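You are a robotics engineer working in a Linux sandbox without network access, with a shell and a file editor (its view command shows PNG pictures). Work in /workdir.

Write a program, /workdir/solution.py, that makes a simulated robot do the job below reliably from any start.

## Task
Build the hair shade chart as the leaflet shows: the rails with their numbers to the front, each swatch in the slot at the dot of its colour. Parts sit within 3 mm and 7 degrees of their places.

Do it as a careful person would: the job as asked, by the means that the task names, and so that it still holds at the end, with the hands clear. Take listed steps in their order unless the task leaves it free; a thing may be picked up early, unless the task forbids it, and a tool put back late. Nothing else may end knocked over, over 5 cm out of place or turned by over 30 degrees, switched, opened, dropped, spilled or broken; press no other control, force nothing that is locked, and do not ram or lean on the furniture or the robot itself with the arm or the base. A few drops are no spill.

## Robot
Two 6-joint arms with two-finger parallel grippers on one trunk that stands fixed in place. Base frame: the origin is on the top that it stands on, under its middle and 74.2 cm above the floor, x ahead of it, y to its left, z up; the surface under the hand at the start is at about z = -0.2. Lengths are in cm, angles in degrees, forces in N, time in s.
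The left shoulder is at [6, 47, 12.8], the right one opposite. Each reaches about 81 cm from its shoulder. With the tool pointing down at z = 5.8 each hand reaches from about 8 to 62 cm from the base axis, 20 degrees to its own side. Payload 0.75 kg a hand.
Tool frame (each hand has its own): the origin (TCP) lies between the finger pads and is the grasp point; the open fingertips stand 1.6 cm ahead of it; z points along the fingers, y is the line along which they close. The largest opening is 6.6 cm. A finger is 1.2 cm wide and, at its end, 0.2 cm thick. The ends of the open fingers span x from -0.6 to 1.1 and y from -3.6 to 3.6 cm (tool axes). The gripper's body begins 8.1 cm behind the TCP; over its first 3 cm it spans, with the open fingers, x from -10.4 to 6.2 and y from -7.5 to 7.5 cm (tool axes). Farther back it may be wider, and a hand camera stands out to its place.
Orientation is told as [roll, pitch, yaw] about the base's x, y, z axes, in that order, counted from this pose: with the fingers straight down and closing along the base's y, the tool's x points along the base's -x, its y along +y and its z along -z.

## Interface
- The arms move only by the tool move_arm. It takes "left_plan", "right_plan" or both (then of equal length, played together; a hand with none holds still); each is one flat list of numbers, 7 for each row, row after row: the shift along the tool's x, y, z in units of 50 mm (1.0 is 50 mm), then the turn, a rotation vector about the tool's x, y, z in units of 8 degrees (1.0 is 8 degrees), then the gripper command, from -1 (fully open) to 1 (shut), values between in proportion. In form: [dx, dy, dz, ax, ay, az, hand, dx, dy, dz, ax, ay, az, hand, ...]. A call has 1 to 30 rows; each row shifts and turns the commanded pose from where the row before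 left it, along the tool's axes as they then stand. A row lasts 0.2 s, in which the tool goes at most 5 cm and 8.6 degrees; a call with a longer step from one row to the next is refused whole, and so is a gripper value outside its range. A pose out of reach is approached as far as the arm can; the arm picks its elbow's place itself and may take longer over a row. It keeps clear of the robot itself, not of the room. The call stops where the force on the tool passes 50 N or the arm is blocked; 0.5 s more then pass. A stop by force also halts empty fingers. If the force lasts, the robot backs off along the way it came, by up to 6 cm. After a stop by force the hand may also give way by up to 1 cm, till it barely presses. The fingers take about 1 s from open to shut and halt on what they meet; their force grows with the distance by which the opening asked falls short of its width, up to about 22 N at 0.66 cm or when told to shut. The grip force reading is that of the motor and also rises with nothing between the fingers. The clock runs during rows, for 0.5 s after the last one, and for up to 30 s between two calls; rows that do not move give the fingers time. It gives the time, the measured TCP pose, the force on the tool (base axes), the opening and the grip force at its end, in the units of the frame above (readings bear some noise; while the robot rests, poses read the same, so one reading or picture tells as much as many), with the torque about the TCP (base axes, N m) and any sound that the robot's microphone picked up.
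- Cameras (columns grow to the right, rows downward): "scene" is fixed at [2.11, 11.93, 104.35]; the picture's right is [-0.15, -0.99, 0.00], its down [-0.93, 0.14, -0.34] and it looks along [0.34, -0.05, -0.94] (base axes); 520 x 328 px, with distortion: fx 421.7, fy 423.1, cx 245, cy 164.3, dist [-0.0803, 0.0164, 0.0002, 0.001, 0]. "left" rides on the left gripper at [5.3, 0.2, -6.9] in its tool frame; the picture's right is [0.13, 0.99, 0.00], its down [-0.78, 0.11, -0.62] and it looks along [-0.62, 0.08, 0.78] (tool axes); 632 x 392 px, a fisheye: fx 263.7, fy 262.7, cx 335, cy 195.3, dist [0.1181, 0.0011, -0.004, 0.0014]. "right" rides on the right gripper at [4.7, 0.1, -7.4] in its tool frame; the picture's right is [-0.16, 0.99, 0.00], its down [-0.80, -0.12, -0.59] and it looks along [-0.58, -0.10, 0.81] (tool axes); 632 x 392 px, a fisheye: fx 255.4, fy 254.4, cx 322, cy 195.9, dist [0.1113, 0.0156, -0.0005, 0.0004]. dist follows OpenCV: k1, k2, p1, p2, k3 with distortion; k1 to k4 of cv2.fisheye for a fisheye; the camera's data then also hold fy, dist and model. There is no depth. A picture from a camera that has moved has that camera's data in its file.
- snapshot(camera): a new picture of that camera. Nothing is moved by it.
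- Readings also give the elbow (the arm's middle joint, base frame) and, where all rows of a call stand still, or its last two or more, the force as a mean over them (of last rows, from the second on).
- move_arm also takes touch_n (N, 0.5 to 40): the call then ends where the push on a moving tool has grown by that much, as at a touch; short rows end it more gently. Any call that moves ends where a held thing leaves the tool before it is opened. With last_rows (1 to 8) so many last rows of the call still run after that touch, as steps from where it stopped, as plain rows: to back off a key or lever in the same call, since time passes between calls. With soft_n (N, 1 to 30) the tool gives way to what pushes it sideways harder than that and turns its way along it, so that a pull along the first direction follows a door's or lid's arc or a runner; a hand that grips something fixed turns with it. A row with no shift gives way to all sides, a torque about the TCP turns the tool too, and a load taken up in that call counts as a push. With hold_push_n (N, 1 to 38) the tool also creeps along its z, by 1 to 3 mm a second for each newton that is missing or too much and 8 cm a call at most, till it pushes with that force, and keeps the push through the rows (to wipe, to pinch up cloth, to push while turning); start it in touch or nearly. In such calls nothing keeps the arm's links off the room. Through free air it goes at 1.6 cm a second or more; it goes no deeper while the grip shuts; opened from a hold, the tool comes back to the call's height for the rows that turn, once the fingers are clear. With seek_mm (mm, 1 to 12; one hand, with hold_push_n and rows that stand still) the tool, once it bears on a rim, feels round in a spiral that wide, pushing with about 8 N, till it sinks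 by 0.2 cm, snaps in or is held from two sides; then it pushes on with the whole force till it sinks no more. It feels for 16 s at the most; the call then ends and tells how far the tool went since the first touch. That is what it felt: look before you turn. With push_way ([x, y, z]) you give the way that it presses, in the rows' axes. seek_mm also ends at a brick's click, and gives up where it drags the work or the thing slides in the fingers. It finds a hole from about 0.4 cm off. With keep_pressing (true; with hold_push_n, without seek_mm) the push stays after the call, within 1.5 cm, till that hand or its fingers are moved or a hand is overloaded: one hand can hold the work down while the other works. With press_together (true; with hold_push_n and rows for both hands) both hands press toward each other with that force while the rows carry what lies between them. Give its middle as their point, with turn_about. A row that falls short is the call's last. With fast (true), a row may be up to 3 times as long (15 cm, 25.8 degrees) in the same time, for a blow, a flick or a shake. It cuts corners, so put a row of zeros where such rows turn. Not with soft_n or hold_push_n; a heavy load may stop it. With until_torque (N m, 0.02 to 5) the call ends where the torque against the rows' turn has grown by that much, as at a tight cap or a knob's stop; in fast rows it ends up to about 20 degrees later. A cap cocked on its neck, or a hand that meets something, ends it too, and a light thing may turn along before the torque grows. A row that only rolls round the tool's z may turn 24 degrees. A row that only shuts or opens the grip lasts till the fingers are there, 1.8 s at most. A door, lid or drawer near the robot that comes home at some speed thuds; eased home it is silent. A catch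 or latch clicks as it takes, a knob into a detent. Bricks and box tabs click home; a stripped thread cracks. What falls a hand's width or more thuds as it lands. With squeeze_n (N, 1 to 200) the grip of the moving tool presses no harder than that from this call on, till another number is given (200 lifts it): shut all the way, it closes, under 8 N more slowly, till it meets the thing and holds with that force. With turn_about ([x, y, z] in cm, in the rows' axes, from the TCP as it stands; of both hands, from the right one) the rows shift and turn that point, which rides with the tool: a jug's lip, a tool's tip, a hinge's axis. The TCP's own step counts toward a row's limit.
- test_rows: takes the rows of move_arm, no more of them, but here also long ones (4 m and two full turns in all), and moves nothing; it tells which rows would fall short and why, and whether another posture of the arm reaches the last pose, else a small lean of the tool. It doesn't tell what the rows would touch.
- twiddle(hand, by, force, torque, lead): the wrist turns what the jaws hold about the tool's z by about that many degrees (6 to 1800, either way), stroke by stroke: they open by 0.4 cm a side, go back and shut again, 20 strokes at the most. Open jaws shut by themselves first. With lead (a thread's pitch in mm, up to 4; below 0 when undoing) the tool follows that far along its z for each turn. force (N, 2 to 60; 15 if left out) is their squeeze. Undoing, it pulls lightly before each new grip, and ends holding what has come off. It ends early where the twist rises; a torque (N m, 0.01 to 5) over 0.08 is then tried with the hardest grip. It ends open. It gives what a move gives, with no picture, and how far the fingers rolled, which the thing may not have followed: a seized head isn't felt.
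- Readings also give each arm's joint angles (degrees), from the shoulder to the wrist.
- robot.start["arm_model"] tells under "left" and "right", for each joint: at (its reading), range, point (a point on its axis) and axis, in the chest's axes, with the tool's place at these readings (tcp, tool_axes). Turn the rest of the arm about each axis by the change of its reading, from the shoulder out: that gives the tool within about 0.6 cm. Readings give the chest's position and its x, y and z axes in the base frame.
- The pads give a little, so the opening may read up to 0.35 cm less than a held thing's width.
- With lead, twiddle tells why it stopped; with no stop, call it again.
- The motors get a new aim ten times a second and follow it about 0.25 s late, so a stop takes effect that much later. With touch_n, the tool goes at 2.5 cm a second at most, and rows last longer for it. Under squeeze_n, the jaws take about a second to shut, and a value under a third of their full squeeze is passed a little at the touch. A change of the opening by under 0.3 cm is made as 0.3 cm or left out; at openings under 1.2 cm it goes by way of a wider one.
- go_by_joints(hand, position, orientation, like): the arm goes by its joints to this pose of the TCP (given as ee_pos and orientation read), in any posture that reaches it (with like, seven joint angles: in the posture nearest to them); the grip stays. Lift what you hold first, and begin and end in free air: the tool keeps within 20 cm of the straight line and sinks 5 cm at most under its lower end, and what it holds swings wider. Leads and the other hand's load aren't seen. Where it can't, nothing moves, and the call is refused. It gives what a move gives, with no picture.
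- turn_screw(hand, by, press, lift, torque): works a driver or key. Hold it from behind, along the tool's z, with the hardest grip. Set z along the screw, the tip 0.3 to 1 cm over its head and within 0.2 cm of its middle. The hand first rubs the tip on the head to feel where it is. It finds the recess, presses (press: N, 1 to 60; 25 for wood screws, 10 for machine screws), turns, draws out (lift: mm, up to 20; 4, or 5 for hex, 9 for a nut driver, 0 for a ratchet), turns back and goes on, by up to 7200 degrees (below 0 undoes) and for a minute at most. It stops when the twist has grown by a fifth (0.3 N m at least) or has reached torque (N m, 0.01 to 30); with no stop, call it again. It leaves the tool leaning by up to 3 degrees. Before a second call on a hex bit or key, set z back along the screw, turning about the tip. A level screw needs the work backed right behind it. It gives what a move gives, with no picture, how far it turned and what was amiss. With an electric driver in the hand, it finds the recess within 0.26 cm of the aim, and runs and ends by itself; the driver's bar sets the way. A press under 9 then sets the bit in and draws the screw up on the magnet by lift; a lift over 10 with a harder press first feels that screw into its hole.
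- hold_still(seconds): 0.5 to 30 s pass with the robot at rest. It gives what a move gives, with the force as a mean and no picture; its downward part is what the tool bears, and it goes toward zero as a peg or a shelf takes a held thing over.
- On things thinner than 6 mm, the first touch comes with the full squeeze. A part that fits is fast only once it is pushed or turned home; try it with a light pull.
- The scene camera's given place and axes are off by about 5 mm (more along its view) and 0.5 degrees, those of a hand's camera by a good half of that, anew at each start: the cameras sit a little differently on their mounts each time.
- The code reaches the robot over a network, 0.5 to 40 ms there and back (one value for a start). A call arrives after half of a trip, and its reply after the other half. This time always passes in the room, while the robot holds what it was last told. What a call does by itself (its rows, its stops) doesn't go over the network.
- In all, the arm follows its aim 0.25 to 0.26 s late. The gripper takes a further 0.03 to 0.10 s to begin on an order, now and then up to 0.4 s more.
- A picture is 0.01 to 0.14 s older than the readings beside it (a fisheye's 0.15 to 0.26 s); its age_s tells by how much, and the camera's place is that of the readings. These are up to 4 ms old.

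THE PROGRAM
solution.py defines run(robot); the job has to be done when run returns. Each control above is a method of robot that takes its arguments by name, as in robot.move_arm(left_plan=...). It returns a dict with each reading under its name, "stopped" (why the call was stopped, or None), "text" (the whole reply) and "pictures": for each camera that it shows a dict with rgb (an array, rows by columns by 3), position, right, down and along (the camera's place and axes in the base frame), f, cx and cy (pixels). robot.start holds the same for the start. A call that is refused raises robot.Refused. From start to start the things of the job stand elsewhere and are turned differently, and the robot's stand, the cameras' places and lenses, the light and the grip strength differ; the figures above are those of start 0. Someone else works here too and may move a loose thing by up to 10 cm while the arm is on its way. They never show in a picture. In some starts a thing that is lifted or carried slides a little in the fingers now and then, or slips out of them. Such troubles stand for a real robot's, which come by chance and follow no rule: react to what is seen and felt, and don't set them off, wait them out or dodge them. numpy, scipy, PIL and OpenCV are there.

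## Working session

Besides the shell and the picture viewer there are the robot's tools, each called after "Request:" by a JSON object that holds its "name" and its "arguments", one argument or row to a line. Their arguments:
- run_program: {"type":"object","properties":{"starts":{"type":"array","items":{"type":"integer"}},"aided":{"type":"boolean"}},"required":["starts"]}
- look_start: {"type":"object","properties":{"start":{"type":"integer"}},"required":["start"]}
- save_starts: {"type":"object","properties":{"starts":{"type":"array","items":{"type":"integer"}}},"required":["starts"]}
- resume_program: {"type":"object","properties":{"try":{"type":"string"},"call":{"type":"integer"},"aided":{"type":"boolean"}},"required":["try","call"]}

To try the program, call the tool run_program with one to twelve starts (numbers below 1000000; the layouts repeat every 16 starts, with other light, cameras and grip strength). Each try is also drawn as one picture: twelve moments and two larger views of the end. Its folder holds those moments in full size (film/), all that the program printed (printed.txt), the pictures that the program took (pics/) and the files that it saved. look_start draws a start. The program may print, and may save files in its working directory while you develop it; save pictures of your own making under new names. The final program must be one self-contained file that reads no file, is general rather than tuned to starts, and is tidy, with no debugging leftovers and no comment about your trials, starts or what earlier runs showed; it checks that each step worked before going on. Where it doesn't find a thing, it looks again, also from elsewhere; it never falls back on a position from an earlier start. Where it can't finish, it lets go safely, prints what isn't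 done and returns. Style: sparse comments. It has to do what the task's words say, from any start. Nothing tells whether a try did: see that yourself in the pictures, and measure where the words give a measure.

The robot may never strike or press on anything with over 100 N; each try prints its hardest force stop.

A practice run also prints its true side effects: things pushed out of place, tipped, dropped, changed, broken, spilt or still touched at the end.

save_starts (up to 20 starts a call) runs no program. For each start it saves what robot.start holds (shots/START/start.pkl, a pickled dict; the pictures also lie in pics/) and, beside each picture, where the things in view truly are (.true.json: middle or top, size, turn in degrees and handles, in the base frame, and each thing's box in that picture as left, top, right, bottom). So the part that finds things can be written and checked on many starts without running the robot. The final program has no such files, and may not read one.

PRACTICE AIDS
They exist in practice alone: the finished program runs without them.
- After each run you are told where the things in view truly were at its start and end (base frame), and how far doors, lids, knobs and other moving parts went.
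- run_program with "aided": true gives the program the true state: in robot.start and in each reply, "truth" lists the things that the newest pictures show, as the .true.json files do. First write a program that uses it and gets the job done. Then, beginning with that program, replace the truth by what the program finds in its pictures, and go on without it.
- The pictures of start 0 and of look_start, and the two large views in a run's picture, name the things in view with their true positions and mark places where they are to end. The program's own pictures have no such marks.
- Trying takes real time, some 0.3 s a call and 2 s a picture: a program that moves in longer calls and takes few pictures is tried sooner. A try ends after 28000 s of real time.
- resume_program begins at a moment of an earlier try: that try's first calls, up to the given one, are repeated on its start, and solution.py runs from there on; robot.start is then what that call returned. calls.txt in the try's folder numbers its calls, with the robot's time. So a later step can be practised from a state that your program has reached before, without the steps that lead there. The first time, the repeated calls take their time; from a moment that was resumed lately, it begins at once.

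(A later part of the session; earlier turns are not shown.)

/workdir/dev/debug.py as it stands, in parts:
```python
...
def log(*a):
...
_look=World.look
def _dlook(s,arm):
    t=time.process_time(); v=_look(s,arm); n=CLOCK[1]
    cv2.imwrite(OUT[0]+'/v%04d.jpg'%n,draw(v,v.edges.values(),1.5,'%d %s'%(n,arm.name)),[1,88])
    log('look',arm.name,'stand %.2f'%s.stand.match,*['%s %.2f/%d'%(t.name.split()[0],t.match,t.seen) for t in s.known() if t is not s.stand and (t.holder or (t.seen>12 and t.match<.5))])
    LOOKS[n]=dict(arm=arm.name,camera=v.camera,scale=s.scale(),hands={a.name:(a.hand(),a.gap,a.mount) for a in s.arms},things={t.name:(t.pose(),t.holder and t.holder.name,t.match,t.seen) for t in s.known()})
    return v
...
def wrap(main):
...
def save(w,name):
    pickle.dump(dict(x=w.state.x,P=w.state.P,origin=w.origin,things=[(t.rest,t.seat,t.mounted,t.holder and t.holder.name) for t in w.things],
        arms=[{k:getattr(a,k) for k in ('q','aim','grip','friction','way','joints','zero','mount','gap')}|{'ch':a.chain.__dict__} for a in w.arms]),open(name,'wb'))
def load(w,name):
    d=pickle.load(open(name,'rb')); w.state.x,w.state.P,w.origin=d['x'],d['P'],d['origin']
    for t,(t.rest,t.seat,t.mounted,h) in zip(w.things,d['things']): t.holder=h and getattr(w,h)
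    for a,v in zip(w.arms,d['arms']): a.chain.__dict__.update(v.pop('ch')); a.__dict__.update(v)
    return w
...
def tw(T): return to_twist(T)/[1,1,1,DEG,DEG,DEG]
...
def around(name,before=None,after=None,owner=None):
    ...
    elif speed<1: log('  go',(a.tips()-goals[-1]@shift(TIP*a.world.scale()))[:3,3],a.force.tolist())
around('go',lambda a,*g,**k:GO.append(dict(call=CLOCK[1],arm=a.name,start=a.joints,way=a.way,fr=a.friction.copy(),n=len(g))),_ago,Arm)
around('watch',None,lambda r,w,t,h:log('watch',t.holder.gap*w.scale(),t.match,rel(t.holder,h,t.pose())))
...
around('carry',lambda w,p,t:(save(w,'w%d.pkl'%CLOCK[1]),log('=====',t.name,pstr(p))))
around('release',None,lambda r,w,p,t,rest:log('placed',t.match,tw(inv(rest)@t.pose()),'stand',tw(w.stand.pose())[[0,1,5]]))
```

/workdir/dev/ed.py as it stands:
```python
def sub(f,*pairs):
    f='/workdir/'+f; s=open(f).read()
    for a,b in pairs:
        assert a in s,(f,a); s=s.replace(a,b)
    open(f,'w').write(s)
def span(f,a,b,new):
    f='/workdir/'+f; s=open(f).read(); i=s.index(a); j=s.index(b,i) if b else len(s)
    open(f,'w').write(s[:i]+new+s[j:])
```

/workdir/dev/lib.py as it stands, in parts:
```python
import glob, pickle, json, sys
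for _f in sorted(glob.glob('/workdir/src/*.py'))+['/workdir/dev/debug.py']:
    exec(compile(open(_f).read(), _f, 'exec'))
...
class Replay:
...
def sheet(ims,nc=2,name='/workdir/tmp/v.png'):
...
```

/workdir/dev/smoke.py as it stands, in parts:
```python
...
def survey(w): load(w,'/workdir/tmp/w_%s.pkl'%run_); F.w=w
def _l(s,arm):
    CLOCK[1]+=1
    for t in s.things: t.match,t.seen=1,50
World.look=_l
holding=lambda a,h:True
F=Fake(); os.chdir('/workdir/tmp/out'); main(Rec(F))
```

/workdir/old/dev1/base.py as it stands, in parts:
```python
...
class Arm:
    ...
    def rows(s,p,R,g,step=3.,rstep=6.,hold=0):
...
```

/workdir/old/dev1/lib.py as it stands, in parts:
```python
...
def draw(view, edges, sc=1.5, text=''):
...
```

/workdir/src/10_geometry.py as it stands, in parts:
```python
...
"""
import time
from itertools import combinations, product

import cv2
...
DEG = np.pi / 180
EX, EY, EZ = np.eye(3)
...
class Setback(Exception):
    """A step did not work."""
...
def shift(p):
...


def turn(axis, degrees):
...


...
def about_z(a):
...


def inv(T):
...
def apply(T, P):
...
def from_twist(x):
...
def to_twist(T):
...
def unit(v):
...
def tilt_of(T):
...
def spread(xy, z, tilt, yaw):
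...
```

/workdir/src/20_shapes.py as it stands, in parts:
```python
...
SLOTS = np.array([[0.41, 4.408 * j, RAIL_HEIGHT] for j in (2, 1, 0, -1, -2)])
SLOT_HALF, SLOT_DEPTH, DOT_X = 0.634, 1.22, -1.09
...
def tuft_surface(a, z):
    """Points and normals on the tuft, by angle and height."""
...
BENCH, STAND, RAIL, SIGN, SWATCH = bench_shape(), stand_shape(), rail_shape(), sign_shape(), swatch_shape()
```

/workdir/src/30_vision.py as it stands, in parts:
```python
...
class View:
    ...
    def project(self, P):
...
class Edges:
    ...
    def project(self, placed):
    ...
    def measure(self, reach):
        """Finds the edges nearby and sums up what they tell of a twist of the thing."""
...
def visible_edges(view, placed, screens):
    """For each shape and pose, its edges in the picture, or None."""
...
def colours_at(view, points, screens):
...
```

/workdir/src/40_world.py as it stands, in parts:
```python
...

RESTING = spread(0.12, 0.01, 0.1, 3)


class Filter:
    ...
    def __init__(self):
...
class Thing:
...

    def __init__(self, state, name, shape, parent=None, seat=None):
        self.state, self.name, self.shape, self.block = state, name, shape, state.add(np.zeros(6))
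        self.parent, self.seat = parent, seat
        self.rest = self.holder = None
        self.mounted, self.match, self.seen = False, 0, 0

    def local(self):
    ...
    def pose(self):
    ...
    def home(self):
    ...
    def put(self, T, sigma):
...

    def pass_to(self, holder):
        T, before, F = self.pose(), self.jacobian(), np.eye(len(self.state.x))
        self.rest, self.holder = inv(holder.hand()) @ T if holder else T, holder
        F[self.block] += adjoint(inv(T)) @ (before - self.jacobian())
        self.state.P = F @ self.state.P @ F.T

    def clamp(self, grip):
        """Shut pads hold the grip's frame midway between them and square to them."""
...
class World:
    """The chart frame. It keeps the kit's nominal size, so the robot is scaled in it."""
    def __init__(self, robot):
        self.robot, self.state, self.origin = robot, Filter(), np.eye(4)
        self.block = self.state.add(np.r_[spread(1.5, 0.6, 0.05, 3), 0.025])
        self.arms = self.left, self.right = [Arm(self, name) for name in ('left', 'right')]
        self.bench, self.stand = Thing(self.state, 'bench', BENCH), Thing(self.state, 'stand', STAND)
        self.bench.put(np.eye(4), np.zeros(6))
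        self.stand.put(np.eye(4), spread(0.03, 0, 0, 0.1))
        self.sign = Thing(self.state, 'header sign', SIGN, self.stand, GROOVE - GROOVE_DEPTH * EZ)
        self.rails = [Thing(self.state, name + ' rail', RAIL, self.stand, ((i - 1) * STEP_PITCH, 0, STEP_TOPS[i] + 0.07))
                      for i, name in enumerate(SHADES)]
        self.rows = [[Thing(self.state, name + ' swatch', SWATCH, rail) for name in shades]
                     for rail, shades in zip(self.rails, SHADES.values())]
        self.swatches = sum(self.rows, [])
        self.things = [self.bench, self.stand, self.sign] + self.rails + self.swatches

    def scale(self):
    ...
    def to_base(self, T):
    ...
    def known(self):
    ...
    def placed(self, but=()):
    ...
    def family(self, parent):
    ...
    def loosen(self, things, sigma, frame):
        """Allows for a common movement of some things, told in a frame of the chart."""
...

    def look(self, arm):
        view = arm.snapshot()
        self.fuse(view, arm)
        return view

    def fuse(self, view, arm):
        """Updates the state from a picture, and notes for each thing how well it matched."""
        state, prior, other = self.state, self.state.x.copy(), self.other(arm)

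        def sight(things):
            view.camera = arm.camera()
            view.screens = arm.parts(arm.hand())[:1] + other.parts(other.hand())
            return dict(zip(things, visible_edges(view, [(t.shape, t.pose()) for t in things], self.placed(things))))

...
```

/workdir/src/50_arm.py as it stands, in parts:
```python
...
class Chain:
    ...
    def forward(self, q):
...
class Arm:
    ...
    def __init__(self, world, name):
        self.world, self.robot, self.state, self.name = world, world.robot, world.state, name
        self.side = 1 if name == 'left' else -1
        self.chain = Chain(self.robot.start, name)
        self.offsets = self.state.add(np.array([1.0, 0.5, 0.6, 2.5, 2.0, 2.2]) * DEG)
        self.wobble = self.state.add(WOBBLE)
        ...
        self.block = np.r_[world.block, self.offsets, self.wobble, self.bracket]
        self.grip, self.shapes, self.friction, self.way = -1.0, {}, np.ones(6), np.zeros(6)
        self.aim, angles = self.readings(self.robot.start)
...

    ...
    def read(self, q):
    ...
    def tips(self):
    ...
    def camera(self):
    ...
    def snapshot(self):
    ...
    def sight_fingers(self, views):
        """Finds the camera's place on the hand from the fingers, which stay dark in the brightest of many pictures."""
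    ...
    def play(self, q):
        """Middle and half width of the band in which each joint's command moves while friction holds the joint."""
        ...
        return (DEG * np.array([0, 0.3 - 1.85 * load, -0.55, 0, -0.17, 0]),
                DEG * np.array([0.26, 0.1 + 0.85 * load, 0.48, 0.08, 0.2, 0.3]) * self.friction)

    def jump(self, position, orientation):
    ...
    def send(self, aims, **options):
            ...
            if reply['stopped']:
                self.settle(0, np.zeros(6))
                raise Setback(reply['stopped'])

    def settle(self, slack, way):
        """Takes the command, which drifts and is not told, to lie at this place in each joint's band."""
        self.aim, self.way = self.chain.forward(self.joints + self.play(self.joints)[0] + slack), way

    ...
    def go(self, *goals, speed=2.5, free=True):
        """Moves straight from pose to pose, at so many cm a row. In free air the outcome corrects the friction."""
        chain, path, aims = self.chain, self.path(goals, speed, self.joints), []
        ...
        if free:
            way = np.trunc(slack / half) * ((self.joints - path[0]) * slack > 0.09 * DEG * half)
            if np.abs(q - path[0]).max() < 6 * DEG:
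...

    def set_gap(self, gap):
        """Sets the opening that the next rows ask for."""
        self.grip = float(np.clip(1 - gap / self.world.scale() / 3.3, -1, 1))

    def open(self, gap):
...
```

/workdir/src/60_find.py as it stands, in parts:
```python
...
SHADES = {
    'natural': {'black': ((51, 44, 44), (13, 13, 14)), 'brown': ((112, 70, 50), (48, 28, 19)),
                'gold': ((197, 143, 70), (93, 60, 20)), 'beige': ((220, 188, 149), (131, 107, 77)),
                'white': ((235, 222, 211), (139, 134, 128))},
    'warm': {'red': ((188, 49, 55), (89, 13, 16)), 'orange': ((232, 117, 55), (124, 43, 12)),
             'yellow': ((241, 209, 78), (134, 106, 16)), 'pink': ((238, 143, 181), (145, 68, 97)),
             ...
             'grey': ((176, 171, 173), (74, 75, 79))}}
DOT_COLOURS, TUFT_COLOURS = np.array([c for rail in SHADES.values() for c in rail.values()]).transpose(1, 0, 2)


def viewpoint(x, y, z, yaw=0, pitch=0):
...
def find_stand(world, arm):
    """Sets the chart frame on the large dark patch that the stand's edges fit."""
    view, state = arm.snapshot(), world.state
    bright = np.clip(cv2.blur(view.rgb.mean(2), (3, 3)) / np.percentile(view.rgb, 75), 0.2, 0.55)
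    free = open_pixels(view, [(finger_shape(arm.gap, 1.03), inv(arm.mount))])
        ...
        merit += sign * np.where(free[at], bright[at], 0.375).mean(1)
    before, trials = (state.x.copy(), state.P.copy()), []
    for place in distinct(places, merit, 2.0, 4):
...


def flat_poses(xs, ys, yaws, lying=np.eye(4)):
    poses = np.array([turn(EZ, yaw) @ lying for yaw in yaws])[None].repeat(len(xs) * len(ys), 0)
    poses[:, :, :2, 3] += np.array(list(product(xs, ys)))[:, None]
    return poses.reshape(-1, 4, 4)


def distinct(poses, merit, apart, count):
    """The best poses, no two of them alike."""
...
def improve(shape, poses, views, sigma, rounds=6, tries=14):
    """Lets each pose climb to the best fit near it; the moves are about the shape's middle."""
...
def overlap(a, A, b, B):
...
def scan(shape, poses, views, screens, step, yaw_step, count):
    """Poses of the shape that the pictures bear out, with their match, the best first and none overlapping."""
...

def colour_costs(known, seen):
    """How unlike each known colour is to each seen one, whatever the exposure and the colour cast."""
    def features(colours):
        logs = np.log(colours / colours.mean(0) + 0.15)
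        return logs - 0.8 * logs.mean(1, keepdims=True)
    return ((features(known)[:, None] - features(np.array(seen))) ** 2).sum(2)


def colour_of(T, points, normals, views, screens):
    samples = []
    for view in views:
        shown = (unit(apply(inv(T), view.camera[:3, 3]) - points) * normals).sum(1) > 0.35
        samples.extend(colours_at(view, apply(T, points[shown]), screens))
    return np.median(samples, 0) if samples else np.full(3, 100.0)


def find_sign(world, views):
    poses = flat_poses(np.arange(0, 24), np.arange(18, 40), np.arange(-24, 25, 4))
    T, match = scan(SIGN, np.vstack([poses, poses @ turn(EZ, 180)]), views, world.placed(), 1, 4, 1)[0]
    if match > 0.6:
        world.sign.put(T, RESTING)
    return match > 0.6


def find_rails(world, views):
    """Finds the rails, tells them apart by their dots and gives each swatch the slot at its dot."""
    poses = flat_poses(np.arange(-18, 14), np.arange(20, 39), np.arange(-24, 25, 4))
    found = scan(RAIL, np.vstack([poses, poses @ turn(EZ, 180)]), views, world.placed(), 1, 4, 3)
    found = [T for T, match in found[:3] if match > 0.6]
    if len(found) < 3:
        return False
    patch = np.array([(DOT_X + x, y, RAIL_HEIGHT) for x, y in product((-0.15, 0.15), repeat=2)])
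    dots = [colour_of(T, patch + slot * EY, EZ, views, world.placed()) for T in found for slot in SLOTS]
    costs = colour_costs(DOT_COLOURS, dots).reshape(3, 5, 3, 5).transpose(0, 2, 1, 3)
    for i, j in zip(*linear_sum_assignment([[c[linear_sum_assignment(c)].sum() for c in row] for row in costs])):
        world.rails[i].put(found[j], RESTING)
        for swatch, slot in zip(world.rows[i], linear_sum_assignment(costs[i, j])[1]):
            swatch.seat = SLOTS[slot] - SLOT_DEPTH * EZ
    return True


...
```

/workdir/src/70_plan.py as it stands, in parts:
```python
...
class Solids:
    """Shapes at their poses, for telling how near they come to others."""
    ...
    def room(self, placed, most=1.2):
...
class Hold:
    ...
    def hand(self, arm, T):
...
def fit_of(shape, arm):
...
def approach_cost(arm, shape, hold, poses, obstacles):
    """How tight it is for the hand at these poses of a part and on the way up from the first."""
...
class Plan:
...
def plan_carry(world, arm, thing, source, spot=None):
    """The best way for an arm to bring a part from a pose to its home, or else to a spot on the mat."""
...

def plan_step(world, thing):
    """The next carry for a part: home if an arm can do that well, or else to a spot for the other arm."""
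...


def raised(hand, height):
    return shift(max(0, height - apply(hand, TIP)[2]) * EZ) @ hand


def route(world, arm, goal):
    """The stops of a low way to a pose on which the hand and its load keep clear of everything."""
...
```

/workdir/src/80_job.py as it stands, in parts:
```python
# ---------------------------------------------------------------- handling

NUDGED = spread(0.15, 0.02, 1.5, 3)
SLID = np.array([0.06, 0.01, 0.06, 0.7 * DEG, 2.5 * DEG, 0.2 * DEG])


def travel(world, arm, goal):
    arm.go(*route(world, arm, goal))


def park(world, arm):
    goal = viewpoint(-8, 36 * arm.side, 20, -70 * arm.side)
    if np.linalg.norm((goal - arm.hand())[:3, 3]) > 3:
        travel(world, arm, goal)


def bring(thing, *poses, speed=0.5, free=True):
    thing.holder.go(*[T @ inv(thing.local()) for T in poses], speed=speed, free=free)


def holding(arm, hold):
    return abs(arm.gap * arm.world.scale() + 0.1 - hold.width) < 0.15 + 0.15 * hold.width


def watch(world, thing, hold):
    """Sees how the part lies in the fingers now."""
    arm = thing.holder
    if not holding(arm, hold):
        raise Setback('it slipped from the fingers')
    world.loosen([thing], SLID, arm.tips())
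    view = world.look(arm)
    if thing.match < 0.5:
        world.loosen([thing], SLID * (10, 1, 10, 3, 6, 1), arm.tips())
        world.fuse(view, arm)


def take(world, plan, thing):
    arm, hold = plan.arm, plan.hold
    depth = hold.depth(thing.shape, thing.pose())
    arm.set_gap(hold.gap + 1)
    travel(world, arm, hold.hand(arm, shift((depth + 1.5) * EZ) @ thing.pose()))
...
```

View /workdir/tmp/v.png

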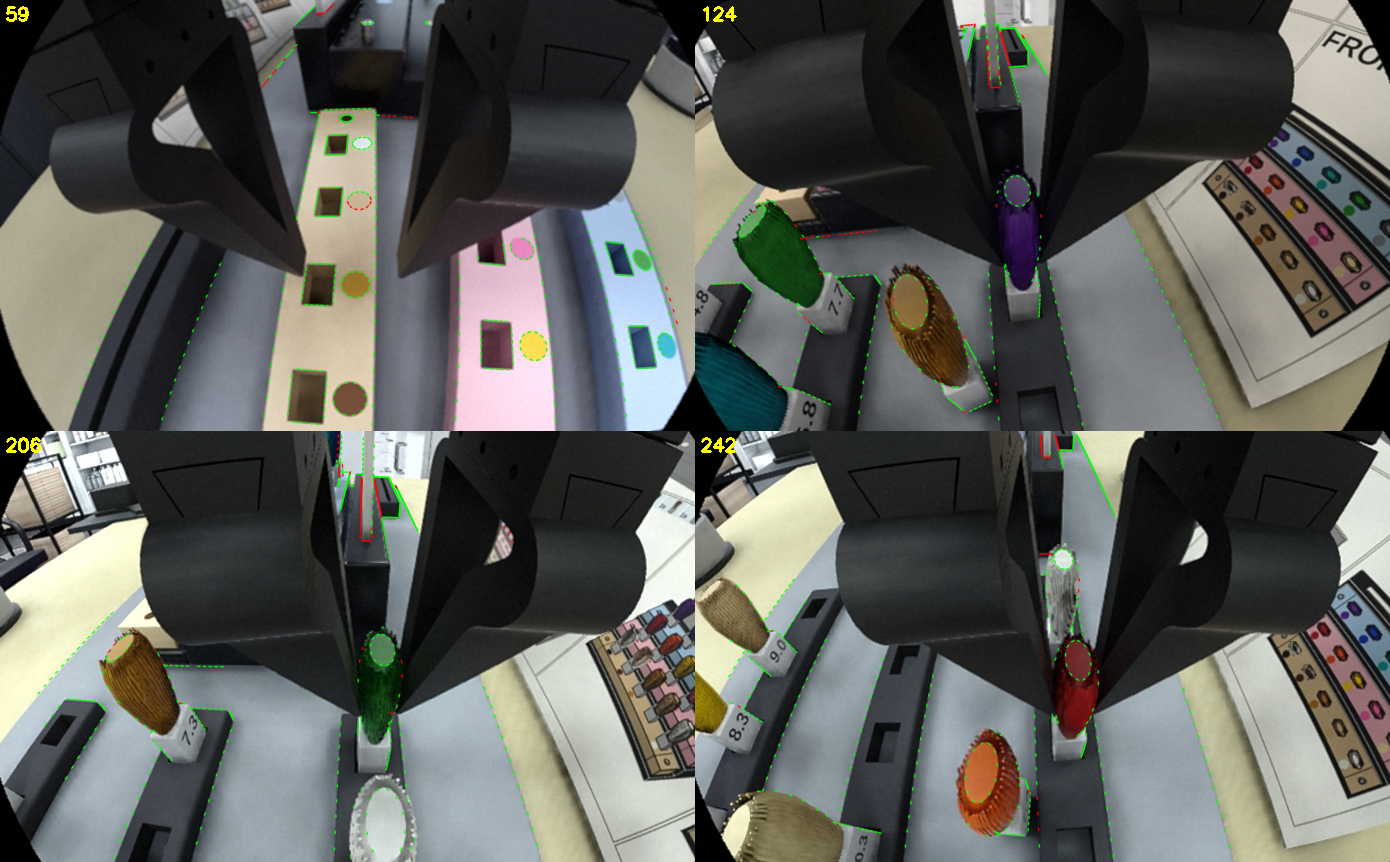

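```bash
cd /workdir && export OMP_NUM_THREADS=1 && grep -h look runs/016_start{2,3,11}/log.txt | grep -E 'warm 0.[0-4]|natural 0.[0-4]'; python3 - <<'E'
exec(open('dev/ed.py').read())
# ---- world
span('src/40_world.py',"    def look(self, arm):","    def fuse(",'''    def memory(self):
        return self.origin, self.state.x.copy(), self.state.P.copy(), [(t.rest, t.match, t.seen) for t in self.things]

    def recall(self, memory):
        self.origin, self.state.x[:], self.state.P[:], things = memory
        for thing, values in zip(self.things, things):
            thing.rest, thing.match, thing.seen = values

    def look(self, arm, *doubts):
        """Takes a picture. For each doubt, it also tries whether that thing has moved by that spread in that frame."""
        view = arm.snapshot()
        before, chart = self.memory(), self.family(self.stand)
        self.fuse(view, arm)
        for thing, sigma, frame in doubts:
            if thing.seen > 10 and thing.match < 0.82:
                plain, match, edges = self.memory(), thing.match, view.edges
                self.recall(before)
                self.loosen(chart if thing in chart else [thing], sigma, frame)
                loose = self.memory()
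                self.fuse(view, arm)
                if thing.match > max(match + 0.12, 0.5):
                    before = loose
                else:
                    self.recall(plain)
                    view.camera, view.edges = arm.camera(), edges
        return view

''')
sub('src/40_world.py',("def __init__(self, state, name, shape, parent=None, seat=None):","def __init__(self, state, name, shape, parent=None, seat=None, shades=()):"),
("        self.parent, self.seat = parent, seat\n","        self.parent, self.seat, self.shades, self.colours = parent, seat, list(shades), []\n"),
("STEP_TOPS[i] + 0.07))\n                      for i, name in enumerate(SHADES)]","STEP_TOPS[i] + 0.07),\n                            [dot for dot, _ in SHADES[name].values()]) for i, name in enumerate(SHADES)]"),
("SWATCH, rail) for name in shades]","SWATCH, rail, None, [tuft]) for name, (_, tuft) in shades.items()]"))
# ---- arm
sub('src/50_arm.py',("self.grip, self.shapes, self.friction, self.way = -1.0, {}, np.ones(6), np.zeros(6)","self.grip, self.shapes = -1.0, {}"),
("[0.26, 0.1 + 0.85 * load, 0.48, 0.08, 0.2, 0.3]) * self.friction)","[0.29, 0.09 + 0.77 * load, 0.45, 0.08, 0.1, 0.26]))"),
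("self.settle(0, np.zeros(6))","self.settle(0)"),("def settle(self, slack, way):","def settle(self, slack):"),
("self.aim, self.way = self.chain.forward(self.joints + self.play(self.joints)[0] + slack), way","self.aim = self.chain.forward(self.joints + self.play(self.joints)[0] + slack)"),
("In free air the outcome corrects the friction.","In free air the outcome corrects the next move."))
span('src/50_arm.py',"            way = np.trunc","\n    def set_gap","            self.settle(slack)\n")
# ---- find
sub('src/60_find.py',("DOT_COLOURS, TUFT_COLOURS = np.array([c for rail in SHADES.values() for c in rail.values()]).transpose(1, 0, 2)\n",""),
("view, state = arm.snapshot(), world.state\n    bright","view = arm.snapshot()\n    bright"))
span('src/60_find.py',"    before, trials = (state.x","\n\ndef flat_poses",'''    before = world.memory()
    trials = [(0.5, before)]
    for place in distinct(places, merit, 2.0, 4):
        world.recall(before)
        world.origin = inv(shift(0.4 * EZ) @ place)
        world.fuse(view, arm)
        trials.append((world.stand.match, world.memory()))
    world.recall(max(trials, key=lambda trial: trial[0])[1])
    return world.stand.match > 0.5
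''')
E
```

```text
[84] look left stand 0.00 warm 0.01/181
[80] look left stand 0.00 warm 0.01/200
[60] look left stand 0.00 natural 0.02/204
```

```bash
cd /workdir && export OMP_NUM_THREADS=1 && python3 - <<'E'
exec(open('dev/ed.py').read())
span('src/60_find.py',"def colour_costs(",None,'''def colour_costs(known, seen):
    """How unlike each known colour is to each seen one, whatever the exposure and the colour cast."""
    def features(colours):
        logs = np.log(colours / np.mean(colours, (0, 1)) + 0.15)
        return logs - 0.8 * logs.mean(2, keepdims=True)
    return ((features(known)[:, None, :, None] - features(seen)[:, None]) ** 2).sum(4)


def colour_of(T, points, normals, views, screens):
    samples = []
    for view in views:
        shown = (unit(apply(inv(T), view.camera[:3, 3]) - points) * normals).sum(1) > 0.35
        samples.extend(colours_at(view, apply(T, points[shown]), screens))
    return np.median(samples, 0) if samples else np.full(3, 100.0)


def dot(centre):
    return centre + np.array(list(product((-0.15, 0.15), (-0.15, 0.15), [0]))), EZ


def identify(world, kind, found, views):
    """Tells by their colours which of the missing rails or swatches were found."""
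    shape = kind[0].shape
    missing, others = [t for t in kind if t.rest is None], [t for t in kind if t.rest is not None]
    if shape is RAIL:
        patches = [dot((DOT_X, y, z)) for _, y, z in SLOTS]
    else:
        patches = [[v.reshape(-1, 3) for v in tuft_surface(np.arange(24)[:, None] * np.pi / 12, np.linspace(4.2, 6.6, 5))]]
    screens = world.placed() + [(shape, T) for T in found]
    seen = [[colour_of(T, *patch, views, screens) for patch in patches] for T in found]
    costs = colour_costs([t.shades for t in missing + others], seen + [t.colours for t in others])
    totals = [[c[linear_sum_assignment(c)].sum() for c in row[:len(found)]] for row in costs[:len(missing)]]
    for i, j in zip(*linear_sum_assignment(totals)):
        missing[i].put(found[j], RESTING)
        if shape is RAIL and not missing[i].colours:
            for swatch, slot in zip(world.rows[kind.index(missing[i])], linear_sum_assignment(costs[i, j])[1]):
                swatch.seat = SLOTS[slot] - SLOT_DEPTH * EZ
        missing[i].colours = seen[j]


def find(world, kind, views, lo, hi):
    """Looks in a region for those of these like parts whose place is not known. Tells whether none is left."""
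    shape, count = kind[0].shape, sum(thing.rest is None for thing in kind)
    if shape is SWATCH:
        step, yaw_step, yaws = 0.6, 30, [0]
    else:
        step, yaw_step, yaws = 1, 4, np.r_[-32:33:4, 148:213:4]
    poses = flat_poses(np.arange(lo[0], hi[0], step), np.arange(lo[1], hi[1], step), yaws)
    found = [T for T, match in scan(shape, poses, views, world.placed(), step, yaw_step, count) if match > 0.55
             and not any(overlap(shape, T, shape, other.pose()) for other in kind if other.rest is not None)][:count]
    if found and shape is SIGN:
        world.sign.put(found[0], RESTING)
    elif found:
        identify(world, kind, found, views)
    return len(found) == count


def locate(world, thing, rest, views):
    """Finds how a part lies that should have come to rest at this pose. It is lost if it is not near there."""
    shape, screens = thing.shape, world.placed([thing])
    raised = np.array([shift(z * EZ) @ rest for z in np.linspace(0, 2, 30)])
    trials = [fit(shape, T, views, screens, UNSETTLED)
              for T in [rest, *distinct(*improve(shape, raised, views, spread(0.6, 0.5, 4, 4)), 0.25, 6)]]
    T, match = max(trials, key=lambda trial: trial[1] + 0.08 * near(trial[0], rest))
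    thing.put(T if match > 0.35 else None, UNSETTLED / 3)
    thing.mounted = match > 0.35 and near(T, thing.home())
    return trials


def near(A, B):
    off = to_twist(inv(B) @ A)
    return np.linalg.norm(off[:3]) < 0.3 and np.linalg.norm(off[3:]) < 6 * DEG
''')
sub('src/40_world.py',("RESTING = spread(0.12, 0.01, 0.1, 3)\n","RESTING, UNSETTLED = spread(0.12, 0.01, 0.1, 3), spread(0.12, 0.3, 1.5, 1.5)\n"))
open('src/75_look.py','w').write('''# ---------------------------------------------------------------- looking around

SHOVED = spread(0.4, 0, 0, 1.5)


def travel(world, arm, goal):
    arm.go(*route(world, arm, goal))


def park(world, arm):
    """Brings an idle hand to the post from which it watches the stand."""
    goal = viewpoint(-13, 22 * arm.side, 14, -52 * arm.side, -25)
    if np.linalg.norm((goal - arm.hand())[:3, 3]) > 3:
        travel(world, arm, goal)
        arm.open(7)


def tour(world, arm, stops):
    views = []
    for stop in stops:
        travel(world, arm, viewpoint(*stop))
        if arm.gap < 6:
            arm.open(7)
        views.append(world.look(arm, (world.stand, SHOVED, world.stand.pose())))
    return views


def survey(world):
    """Finds everything and, on the way, the errors of both arms."""
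    left, right = world.arms
    right.jump((24, -30, 26), (0, 0, 0))
    for x, y in ((27, 7), (22, 14), (24, 1), (32, 12)):
        left.jump((x, y, 25), (0, 0, 0))
        if find_stand(world, left):
            break
    else:
        raise Setback('the stand was not found')
    for arm, kinds, stops in (
            (left, [([world.sign], (0, 18), (24, 40)), (world.rails, (-18, 20), (14, 39))],
             [(-6, 12, 22, -30), (-2, 14, 21, -80), (0, 31, 21, -90), (-8, 32, 20, -40), (-12, 29, 19), (-3, 24, 21, 10)]),
            (right, [(world.swatches, (-17, -48), (17, -12))],
             [(-8, -18, 23, 20), (-2, -16, 19, 80), (0, -32, 20, 85), (-9, -36, 18, 30), (-12, -28, 18),
              (-4, -23, 19, -15), (2, -30, 19)])):
        views = tour(world, arm, stops)
        arm.sight_fingers(views)
        more = [(x, y * arm.side, 18, -yaw * arm.side) for x, y, yaw in
                ((3, 34, 50), (-9, 22, -20), (-14, 33, 15), (5, 23, 10), (-5, 38, 70), (-5, 29, 0))]
        for kind, lo, hi in kinds:
            while not find(world, kind, views[2:][-6:], lo, hi) and more:
                for thing in kind:
                    thing.rest = None
                views += tour(world, arm, [more.pop() for _ in range(3)])


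def gone(world, views):
    """The loose parts that these pictures do not show where they were."""
    def support(thing):
        edges = [view.edges[thing] for view in views if thing in view.edges]
        return (sum(e.found for e in edges) + 12) / (sum(e.expected for e in edges) + 15)
    return [thing for thing in world.known()[2:] if not thing.mounted and support(thing) < 0.42]


def search(world, thing):
    """Looks for a lost part: round the place where it was last, and then all over the mat."""
    kind = [other for other in world.things if other.shape is thing.shape]
    wider = sorted(((-4, -22), (-2, -36), (-11, -5), (-11, 12), (0, 29)), key=lambda p: np.linalg.norm(p - thing.last))
    for focus in np.array([thing.last, *wider]):
        arm = world.left if focus[1] > 4 else world.right
        park(world, world.other(arm))
        stops = [(*np.clip(focus + ahead * about_z(yaw * DEG)[:2, 0], (-15, -44), (9, 44)), 21, yaw)
                 for yaw, ahead in np.array([(0, -7), (0, 3), (40, -2), (80, -7), (80, 3)]) * (-arm.side, 1)]
        views = tour(world, arm, stops)
        for other in gone(world, views):
            other.lose()
        find(world, kind, views, focus - 14, focus + 14)
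        if thing.rest is not None:
            return


''')
sub('src/40_world.py',("    def pass_to(","""    def lose(self):
        self.last, self.searched = self.pose()[:2, 3], False
        self.rest, self.holder, self.mounted = None, None, False

    def pass_to("""),("self.mounted, self.match, self.seen = False, 0, 0","self.mounted = self.searched = False\n        self.match, self.seen, self.last = 0, 0, np.array([0, -28 if shape is SWATCH else 28])"))
sub('src/60_find.py',("""    thing.put(T if match > 0.35 else None, UNSETTLED / 3)
    thing.mounted = match > 0.35 and near(T, thing.home())
""","""    thing.put(T, UNSETTLED / 3)
    thing.mounted = near(T, thing.home())
    if match < 0.35:
        thing.lose()
"""))
span('src/70_plan.py',"def plan_step(","\n\ndef raised",'''def free_spots(world, thing, places):
    obstacles = Solids(world.placed([thing]))
    return [spot for spot in (shift((x, y, 0)) for x, y in places) if obstacles.room([(thing.shape, spot)]) > 1]


def plan_step(world, thing):
    """The next carry for a part: home if an arm can do that well, or else to a spot for the other arm."""
    source = thing.pose()
    arms = [arm for arm in world.arms if arm.side * source[1, 3] > -13]
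    best = min((plan_carry(world, arm, thing, source) for arm in arms), key=lambda plan: plan.cost)
    if best.cost > 3.5 and thing.shape is SWATCH:
        for spot in free_spots(world, thing, product([-11.5], (-2, -8, 4)))[:1]:
            plan = min((plan_carry(world, arm, thing, source, spot) for arm in arms), key=lambda plan: plan.cost)
            plan.cost += 3.5 + min(plan_carry(world, arm, thing, spot).cost for arm in world.arms)
            best = min(best, plan, key=lambda plan: plan.cost)
    return best
''')
open('src/80_job.py','w').write('''# ---------------------------------------------------------------- handling

NUDGED = spread(0.15, 0.02, 1.5, 3)
SLID = np.array([0.06, 0.01, 0.06, 0.7 * DEG, 2.5 * DEG, 0.2 * DEG])


def bring(thing, *poses, speed=0.5, free=True):
    thing.holder.go(*[T @ inv(thing.local()) for T in poses], speed=speed, free=free)


def rise(arm, height):
    arm.go(shift(height * EZ) @ arm.hand(), speed=0.8)


def holding(arm, hold):
    return abs(arm.gap * arm.world.scale() + 0.1 - hold.width) < 0.15 + 0.15 * hold.width


def watch(world, thing, hold):
    """Sees how the part lies in the fingers now. The sign shows only its edge to that hand, so the other looks too."""
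    arm = thing.holder
    if not holding(arm, hold):
        raise Setback('it slipped from the fingers')
    world.loosen([thing], SLID, arm.tips())
    for eye in (world.other(arm), arm) if thing is world.sign else (arm,):
        world.look(eye, (thing.parent, SHOVED, world.stand.pose()), (thing, SLID * (15, 1, 10, 3, 6, 1), arm.tips()))


def take(world, plan, thing):
    arm, hold = plan.arm, plan.hold
    depth = hold.depth(thing.shape, thing.pose())
    arm.set_gap(hold.gap + 1)
    travel(world, arm, hold.hand(arm, shift((depth + 1.5) * EZ) @ thing.pose()))
    world.loosen([thing], RESTING, thing.pose())
    moved = gone(world, [world.look(arm, (thing, 3 * NUDGED, thing.pose()))])
    if thing.match < 0.45 and thing not in moved:
        moved.append(thing)
    for other in moved:
        other.lose()
    if moved:
        raise Setback(f'the {moved[0].name} is not where it was')
    arm.set_gap(hold.gap)
    for height in (depth + 0.4, min(0.6 * depth, 1), 0):
        arm.go(hold.hand(arm, shift(height * EZ) @ thing.pose()), speed=0.5)
    arm.open(0)
    if not holding(arm, hold):
        thing.lose()
        raise Setback('the fingers missed it')
    world.loosen([thing], NUDGED, shift(thing.pose()[:3, 3]))
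    world.look(arm)
    thing.pass_to(arm)
    thing.clamp(hold.grip)
    bring(thing, shift(2.8 * EZ) @ thing.pose())
    watch(world, thing, hold)


def release(world, plan, thing, rest):
    """Lets go of a part that should come to rest at this pose, withdraws the hand and sees from two sides if it did."""
    arm, depth = plan.arm, plan.hold.depth(thing.shape, thing.pose())
    arm.open(plan.hold.gap)
    thing.put(rest, UNSETTLED)
    rise(arm, depth + 1.5)
    locate(world, thing, rest, [world.look(arm), world.look(world.other(arm))])


def set_down(world, plan, thing):
    travel(world, plan.arm, shift(2 * EZ) @ plan.spot @ inv(thing.local()))
    watch(world, thing, plan.hold)
    bring(thing, shift(0.5 * EZ) @ plan.spot)
    for press in (0.08, 0.2):
        bring(thing, shift(-press * EZ) @ plan.spot, speed=0.2, free=False)
        if (thing.pose() - plan.spot)[2, 3] < 0.15:
            break
    release(world, plan, thing, plan.spot)


def swinging(thing, first, last, reach):
    """Poses from first to last between which the wrist swings the part to and fro along x."""
    arm, poses = thing.holder, []
    wrist = apply(inv(thing.local()), arm.chain.wrist * arm.world.scale())
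    for i in range(6 if reach else 0):
        swing = turn(EY, (-1) ** i * reach / wrist[2] / DEG)
        poses.append(first @ from_twist(to_twist(inv(first) @ last) * (i + 1) / 6) @ shift(wrist) @ swing @ shift(-wrist))
    return poses + [last]


def engage(world, plan, thing, fit, attempt):
    """One go at getting all the lead points through their mouths."""
    slant, depth = (max(plan.roll, fit.slant[0]), fit.slant[1]), fit.depth(plan.roll)
    swing, long = fit.swing * min(1 + attempt / 2, 2), len(fit.leads) > 1

    def at(aside, height, tilt=slant):
        return fit.pose(thing.home(), aside, height, tilt)

    def push(*poses, speed):
        bring(thing, *poses, speed=speed, free=False)
        world.loosen(world.family(world.stand), spread(0.06, 0, 0, 0.25), world.stand.pose())
        world.loosen(world.family(thing.parent), spread(0.02, 0, 0, 0.1), thing.parent.pose())

    for height in (0.6, 0.4, 0.3, 0.25):
        bring(thing, at(fit.landing, height))
        if np.abs(fit.miss(thing)[0, :2] - fit.landing).max() < fit.aim:
            break
    dip = swinging(thing, at(fit.landing, 0.2), at(fit.landing, -0.3), swing)
    for further in (1, 1.7, 2.2):
        push(*dip, at(fit.stop * further, -0.55), at(fit.stop / 2, -0.8), speed=0.2)
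        if long:
            watch(world, thing, plan.hold)
        miss, dip = fit.miss(thing)[0], []
        if miss[2] > -0.08:
            return False
        if miss[2] < -0.4 and not (long and miss[:2] @ unit(fit.stop) < -0.08):
            break
    for _ in range(2):
        aside = np.clip(fit.miss(thing)[0, :2], -np.abs(fit.stop), np.abs(fit.stop))
        push(*swinging(thing, thing.pose(), at(aside, -depth, (plan.roll, 0)), swing), speed=0.4)
        watch(world, thing, plan.hold)
        least = -fit.miss(thing)[:, 2].max()
        if not 0.33 < least < depth - 0.4:
            break
    return least > 0.33


def insert(world, plan, thing):
    arm, fit = plan.arm, fit_of(thing.shape, plan.arm)

    def above():
        return fit.pose(thing.home(), fit.landing, 1.3, (max(plan.roll, fit.slant[0]), fit.slant[1]))

    travel(world, arm, above() @ inv(thing.local()))
    for attempt in range(10 if thing is world.sign else 5):
        watch(world, thing, plan.hold)
        if thing.shape is SWATCH and tilt_of(inv(arm.hand()) @ plan.hold.hand(arm, thing.pose())) > 15:
            raise Setback('it has turned in the fingers')
        try:
            if engage(world, plan, thing, fit, attempt):
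                break
        except Setback:
            if not holding(arm, plan.hold):
                raise
        bring(thing, shift(max(0, 0.6 - fit.miss(thing)[:, 2].min()) * EZ) @ thing.pose(), above())
    else:
        raise Setback('it does not go in')
    release(world, plan, thing, thing.home())


def let_go(world, plan, thing, source):
    """Frees the hand after a setback. A part that it still holds is put down first, on a free spot or where it was."""
    arm, hold = plan.arm, plan.hold
    if thing.holder and holding(arm, hold):
        places = product([-11.5], range(-32, 30, 6)) if thing.shape is SWATCH else product(range(-10, 9, 2), [29])
        obstacles = Solids(world.placed([thing]))
        plan.spot = min(free_spots(world, thing, places), default=source,
                        key=lambda spot: approach_cost(arm, thing.shape, hold, [spot], obstacles) + abs(spot[1, 3]) / 20)
        with suppress(Setback):
            rise(arm, 2)
            return set_down(world, plan, thing)
    with suppress(Setback):
        arm.open(max(hold.gap, arm.gap + 0.6))
    if thing.holder:
        thing.lose()
    rise(arm, 6)


def carry(world, plan, thing):
    source = thing.pose()
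    park(world, world.other(plan.arm))
    try:
        take(world, plan, thing)
        (insert if plan.spot is None else set_down)(world, plan, thing)
    except Setback:
        let_go(world, plan, thing, source)
        raise


# ---------------------------------------------------------------- the job

def install(world, thing):
    for _ in range(7):
        if thing.mounted or thing.parent not in world.family(world.stand):
            return
        try:
            for lost in world.things:
                if lost.rest is None and not lost.searched:
                    search(world, lost)
                    lost.searched = True
            plan = Plan(np.inf) if thing.rest is None else plan_step(world, thing)
            if plan.cost > 60:
                return
            carry(world, plan, thing)
        except Setback as setback:
            print(f'{thing.name}: {setback}')


def fill(world, row):
    """Fills a rail outwards from where the right arm's reach ends, so that no swatch is in a camera's way."""
    row, far = sorted(row, key=lambda swatch: -swatch.seat[1]), []
    while row and row[0].rest is not None and plan_step(world, row[0]).spot is not None:
        far.insert(0, row.pop(0))
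    for swatch in far + row:
        install(world, swatch)


def inspect(world):
    """Checks from four sides that every part still sits in its place."""
    views = []
    for arm in world.arms:
        park(world, arm)
    for arm in world.arms:
        views += tour(world, arm, [(-6, 7 * arm.side, 21, -20 * arm.side, -5)])
        park(world, arm)
        views.append(world.look(arm))
    for thing in world.family(world.stand)[1:]:
        if thing.parent.rest is not None:
            locate(world, thing, thing.home(), views)


def build(world):
    survey(world)
    for _ in range(3):
        for thing in [world.sign] + world.rails:
            install(world, thing)
        for rail, row in zip(world.rails[::-1], world.rows[::-1]):
            fill(world, [swatch for swatch in row if rail.mounted and not swatch.mounted])
        done = world.family(world.stand)
        inspect(world)
        if world.family(world.stand) == done:
            break


def run(robot):
    world = World(robot)
    try:
        build(world)
    except (Setback, robot.Refused) as setback:
        print(f'Stopped: {setback}')
    left = [thing.name for thing in world.things[2:] if thing not in world.family(world.stand)]
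    print('Not in place: ' + ', '.join(left) if left else 'The chart is complete.')
''')
sub('src/10_geometry.py',("import time\n","import time\nfrom contextlib import suppress\n"))
sub('dev/debug.py',("'friction','way',",""),("way=a.way,fr=a.friction.copy(),",""),
("things=[(t.rest,t.seat,t.mounted,t.holder and t.holder.name) for t in w.things],","things=[(t.rest,t.seat,t.mounted,t.holder and t.holder.name) for t in w.things],colours=[t.colours for t in w.things],"),
("    for a,v in zip(w.arms,d['arms'])","    for t,c in zip(w.things,d.get('colours',[])): t.colours=c\n    for a,v in zip(w.arms,d['arms'])"),
("def _dlook(s,arm):","def _dlook(s,arm,*d):"),("v=_look(s,arm)","v=_look(s,arm,*d)"))
span('dev/debug.py',"around('release'",None,'''def _aloc(r,w,t,rest,v):
    alt=max([x for x in r if not near(x[0],rest)],key=lambda x:x[1],default=(rest,0))
    log('placed' if len(v)==2 else 'final',t.name.split()[0],'LOST' if t.rest is None else 'HOME' if t.mounted else 'AWAY','%.2f'%r[0][1],tw(inv(rest)@(r[0][0] if t.rest is None else t.pose())),'alt %.2f'%alt[1],tw(inv(rest)@alt[0])[:3],'st',tw(w.stand.pose())[[0,1,5]])
around('locate',None,_aloc)
around('search',lambda w,t:(save(w,'w%d.pkl'%CLOCK[1]),log('SEARCH',t.name,t.last)),lambda r,w,t:log('FOUND',t.rest is not None and tw(t.pose())))
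around('inspect',lambda w:(save(w,'w%d.pkl'%CLOCK[1]),log('INSPECT')))
_print=print
def print(*a,**k):
    if not k and len(a)==1 and LOGF[0] not in (None,__import__('sys').stdout) and not hasattr(LOGF[0],'getvalue'): log('SETBACK' if ':' in a[0] else 'SAID',a[0])
    _print(*a,**k)
''')
open('dev/x4.py','w').write("main=run\nrun=wrap(main)\n")
sub('dev/smoke.py',("def _l(s,arm):","def _l(s,arm,*d):"),("World.look=_l","World.look=_l\ngone=lambda w,v:[]\ndef locate(w,t,rest,v): t.mounted=near(rest,t.home())"))
E
time python3 dev/smoke.py dev/x4.py 008_start1 > tmp/s.txt; grep -c -E '=====' tmp/s.txt; grep -c OUT tmp/s.txt;  tail -5 tmp/s.txt
```

```text
24
0
[493] watch 0.00 1 [-0.00  0.00 -0.00 -0.00  0.01  0.00]
[493] IN
[495]   go [ 0.01 -0.00  0.03] [0.3, 0.0, 0.7]
[497] INSPECT
The chart is complete.
real	0m9.244s
user	0m9.088s
sys	0m0.056s
```

```bash
cd /workdir && export OMP_NUM_THREADS=1 && cat > dev/t16.py <<'E'
# survey replay: identity against truth order, colour margins
exec(open('/workdir/dev/lib.py').read())
M=[]
def margin(r,k,s):
    C=np.array([[c[linear_sum_assignment(c)].sum() for c in row] for row in r]); i,j=linear_sum_assignment(C)
    def mg(C):
        i,j=linear_sum_assignment(C); o=[]
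        for a,b in zip(i,j):
            D=C.copy(); D[a,b]=99; o.append(D[linear_sum_assignment(D)].sum()-C[i,j].sum())
        return '%.3f/%.3f@%d'%(C[i,j].max(),min(o),np.argmin(o))
    M.extend([mg(C)] if len(C)>3 else [mg(r[a,b]) for a,b in zip(i,j)][:1])
around('colour_costs',None,margin)
around('scan',None,lambda r,*a:M.append('(%.2f %.2f)'%(r[min(len(r),a[-1])-1][1],r[a[-1]][1] if len(r)>a[-1] else 0)))
for run in sys.argv[1:]:
    LOGF[0]=io.StringIO(); M.clear()
    rep=Replay(run); w=World(rep); survey(w)
    tr=rep.start.get('truth') or []
    order=[w.sign]+sum(([r]+row for r,row in zip(w.rails,w.rows)),[])
    P=np.array([w.to_base(t.pose())[:2,3] for t in order])
    idx=[int(np.linalg.norm(P-x['centre'][:2],axis=1).argmin()) for x in tr]
    print(run,'ok' if idx==sorted(idx) else idx,*M)
E
(python3 dev/t16.py 016_start{0,1,2,3,4,5} & python3 dev/t16.py 016_start{6,7,8,9,10,11}; wait)
```

```text
016_start0 ok (0.94 0.00) (0.94 0.00) 0.003/0.091@3 (0.74 0.41) 0.029/0.017@3
016_start1 ok (0.94 0.00) (0.93 0.00) 0.030/0.086@3 (0.55 0.44) 0.071/0.014@3
016_start2 ok (0.94 0.00) (0.90 0.00) 0.004/0.051@3 (0.67 0.38) 0.010/0.017@3
016_start3 ok (0.90 0.00) (0.92 0.00) 0.006/0.085@3 (0.73 0.40) 0.077/0.022@3
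016_start4 ok (0.94 0.00) (0.90 0.00) 0.005/0.073@3 (0.66 0.45) 0.025/0.017@3
016_start5 ok (0.92 0.30) (0.91 0.00) 0.011/0.059@3 (0.71 0.47) 0.011/0.012@3
016_start6 ok (0.92 0.00) (0.91 0.00) 0.005/0.079@3 (0.68 0.52) 0.143/0.028@3
016_start7 ok (0.90 0.00) (0.92 0.00) 0.010/0.079@3 (0.67 0.56) 0.031/0.015@3
016_start8 ok (0.93 0.33) (0.90 0.00) 0.003/0.058@3 (0.74 0.48) 0.053/0.015@3
016_start9 ok (0.93 0.27) (0.93 0.00) 0.001/0.088@3 (0.75 0.49) 0.043/0.023@3
016_start10 ok (0.93 0.28) (0.92 0.00) 0.004/0.087@3 (0.71 0.42) 0.109/0.019@3
016_start11 ok (0.93 0.00) (0.92 0.00) 0.003/0.070@3 (0.59 0.58) 0.159/0.005@3
```

```bash
cd /workdir && export OMP_NUM_THREADS=1 && cat > tmp/d8.py <<'E'
exec(open('/workdir/dev/lib.py').read())
ims=[]
def show(r,shape,poses,views,screens,*a):
    if shape is not SWATCH: return
    for T,m in r[14:16]:
        _print(tw(T),m)
        for v in views:
            e=[x for x in visible_edges(v,[(shape,T)],screens) if x]
            for x in e: x.measure(2)
            im=draw(v,e,2.5); c=(v.size-1-v.project(apply(inv(v.camera)@T,3.5*EZ)))*2.5
            ims.append(cv2.getRectSubPix(im,(200,160),tuple(map(float,c))))
around('scan',None,show)
for run in sys.argv[1:]:
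    LOGF[0]=io.StringIO(); survey(World(Replay(run)))
sheet(ims,5)
E
python3 tmp/d8.py 016_start1 016_start11 016_start7
```

```text
[ 10.96 -37.31  -0.00  -0.20   0.08  -7.12] 0.5472253892024271
[  9.25 -11.91   0.01   0.02   0.07  -9.44] 0.4810372559877269Traceback (most recent call last):
  File "/workdir/tmp/d8.py", line 14, in <module>
    LOGF[0]=io.StringIO(); survey(World(Replay(run)))
                           ~~~~~~^^^^^^^^^^^^^^^^^^^^
  File "/workdir/src/75_look.py", line 52, in survey
    views += tour(world, arm, [more.pop() for _ in range(3)])
             ~~~~^^^^^^^^^^^^^^^^^^^^^^^^^^^^^^^^^^^^^^^^^^^^
  File "/workdir/src/75_look.py", line 24, in tour
    views.append(world.look(arm, (world.stand, SHOVED, world.stand.pose())))
                 ~~~~~~~~~~^^^^^^^^^^^^^^^^^^^^^^^^^^^^^^^^^^^^^^^^^^^^^^^^
  File "/workdir/dev/debug.py", line 32, in _dlook
    t=time.process_time(); v=_look(s,arm,*d); n=CLOCK[1]
                             ~~~~~^^^^^^^^^^
  File "/workdir/src/40_world.py", line 155, in look
    view = arm.snapshot()
  File "/workdir/src/50_arm.py", line 110, in snapshot
    view = View(self.robot.snapshot(camera=self.name)['pictures'][self.name])
                ~~~~~~~~~~~~~~~~~~~~~~~~~~~~~~~~~~~~~~~~~~~~~~~~~^^^^^^^^^^^
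KeyError: 'right'
```

View /workdir/tmp/v.png

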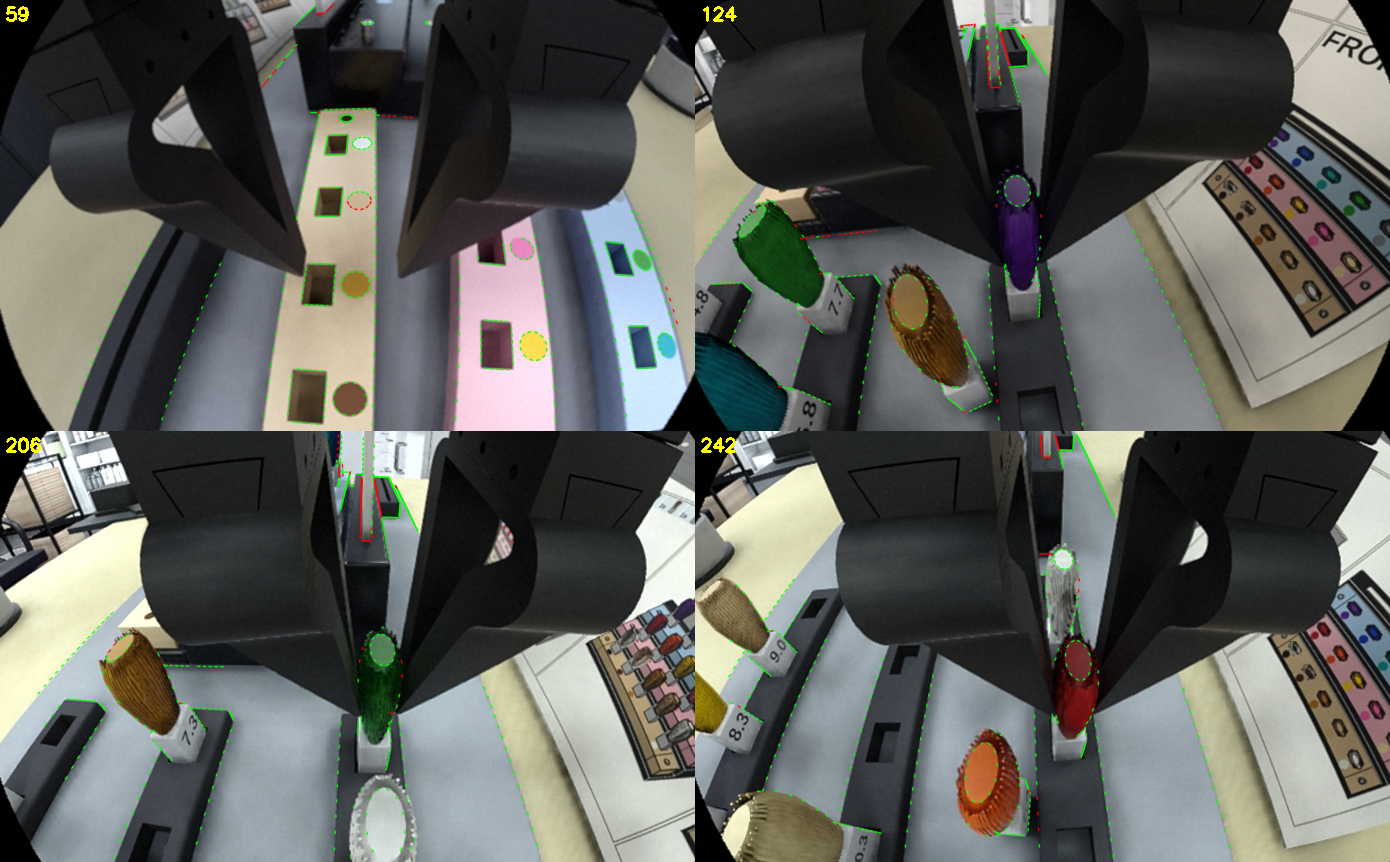

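```bash
cd /workdir && export OMP_NUM_THREADS=1 && cat >> dev/lib.py <<'E'
class Done(Exception): pass
def swatch_views(run):
    global find
    keep=find; got=[]
    def f(w,kind,views,lo,hi):
        if kind[0].shape is SWATCH: got.extend([views,lo,hi]); raise Done
        return True
    find=f; old=LOGF[0]; LOGF[0]=io.StringIO(); w=World(Replay(run))
    try: survey(w)
    except Done: pass
    find=keep; LOGF[0]=old
    return w,*got
E
cat > tmp/d8.py <<'E'
exec(open('/workdir/dev/lib.py').read())
ims=[]
def show(r,shape,poses,views,screens,*a):
    for T,m in r[14:16]:
        _print(tw(T),m)
        for v in views:
            e=[x for x in visible_edges(v,[(shape,T)],screens) if x]
            for x in e: x.measure(2)
            im=draw(v,e,2.5); c=(v.size-1-v.project(apply(inv(v.camera)@T,3.5*EZ)))*2.5
            ims.append(cv2.getRectSubPix(im,(200,160),tuple(map(float,c))))
around('scan',None,show)
for run in sys.argv[1:]:
    w,*a=swatch_views(run); find(w,w.swatches,*a)
sheet(ims,5)
E
python3 tmp/d8.py 016_start1 016_start11 016_start7
```

```text
[ 11.12 -37.38  -0.05  -0.42  -0.64  -9.95] 0.5545269953668889
[  9.18 -11.95   0.01   0.08   0.04  -4.81] 0.49568527724011036
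[ -8.23 -23.86   0.01  -0.10   0.16   0.16] 0.5887121595459232
[  9.25 -11.95   0.03   0.12   0.14  -9.77] 0.5626633238330274
[  6.11 -33.90  -0.01   0.04   0.10   0.04] 0.6676144384864419
[  9.16 -11.94   0.03   0.08   0.30   4.86] 0.5198786877696656
```

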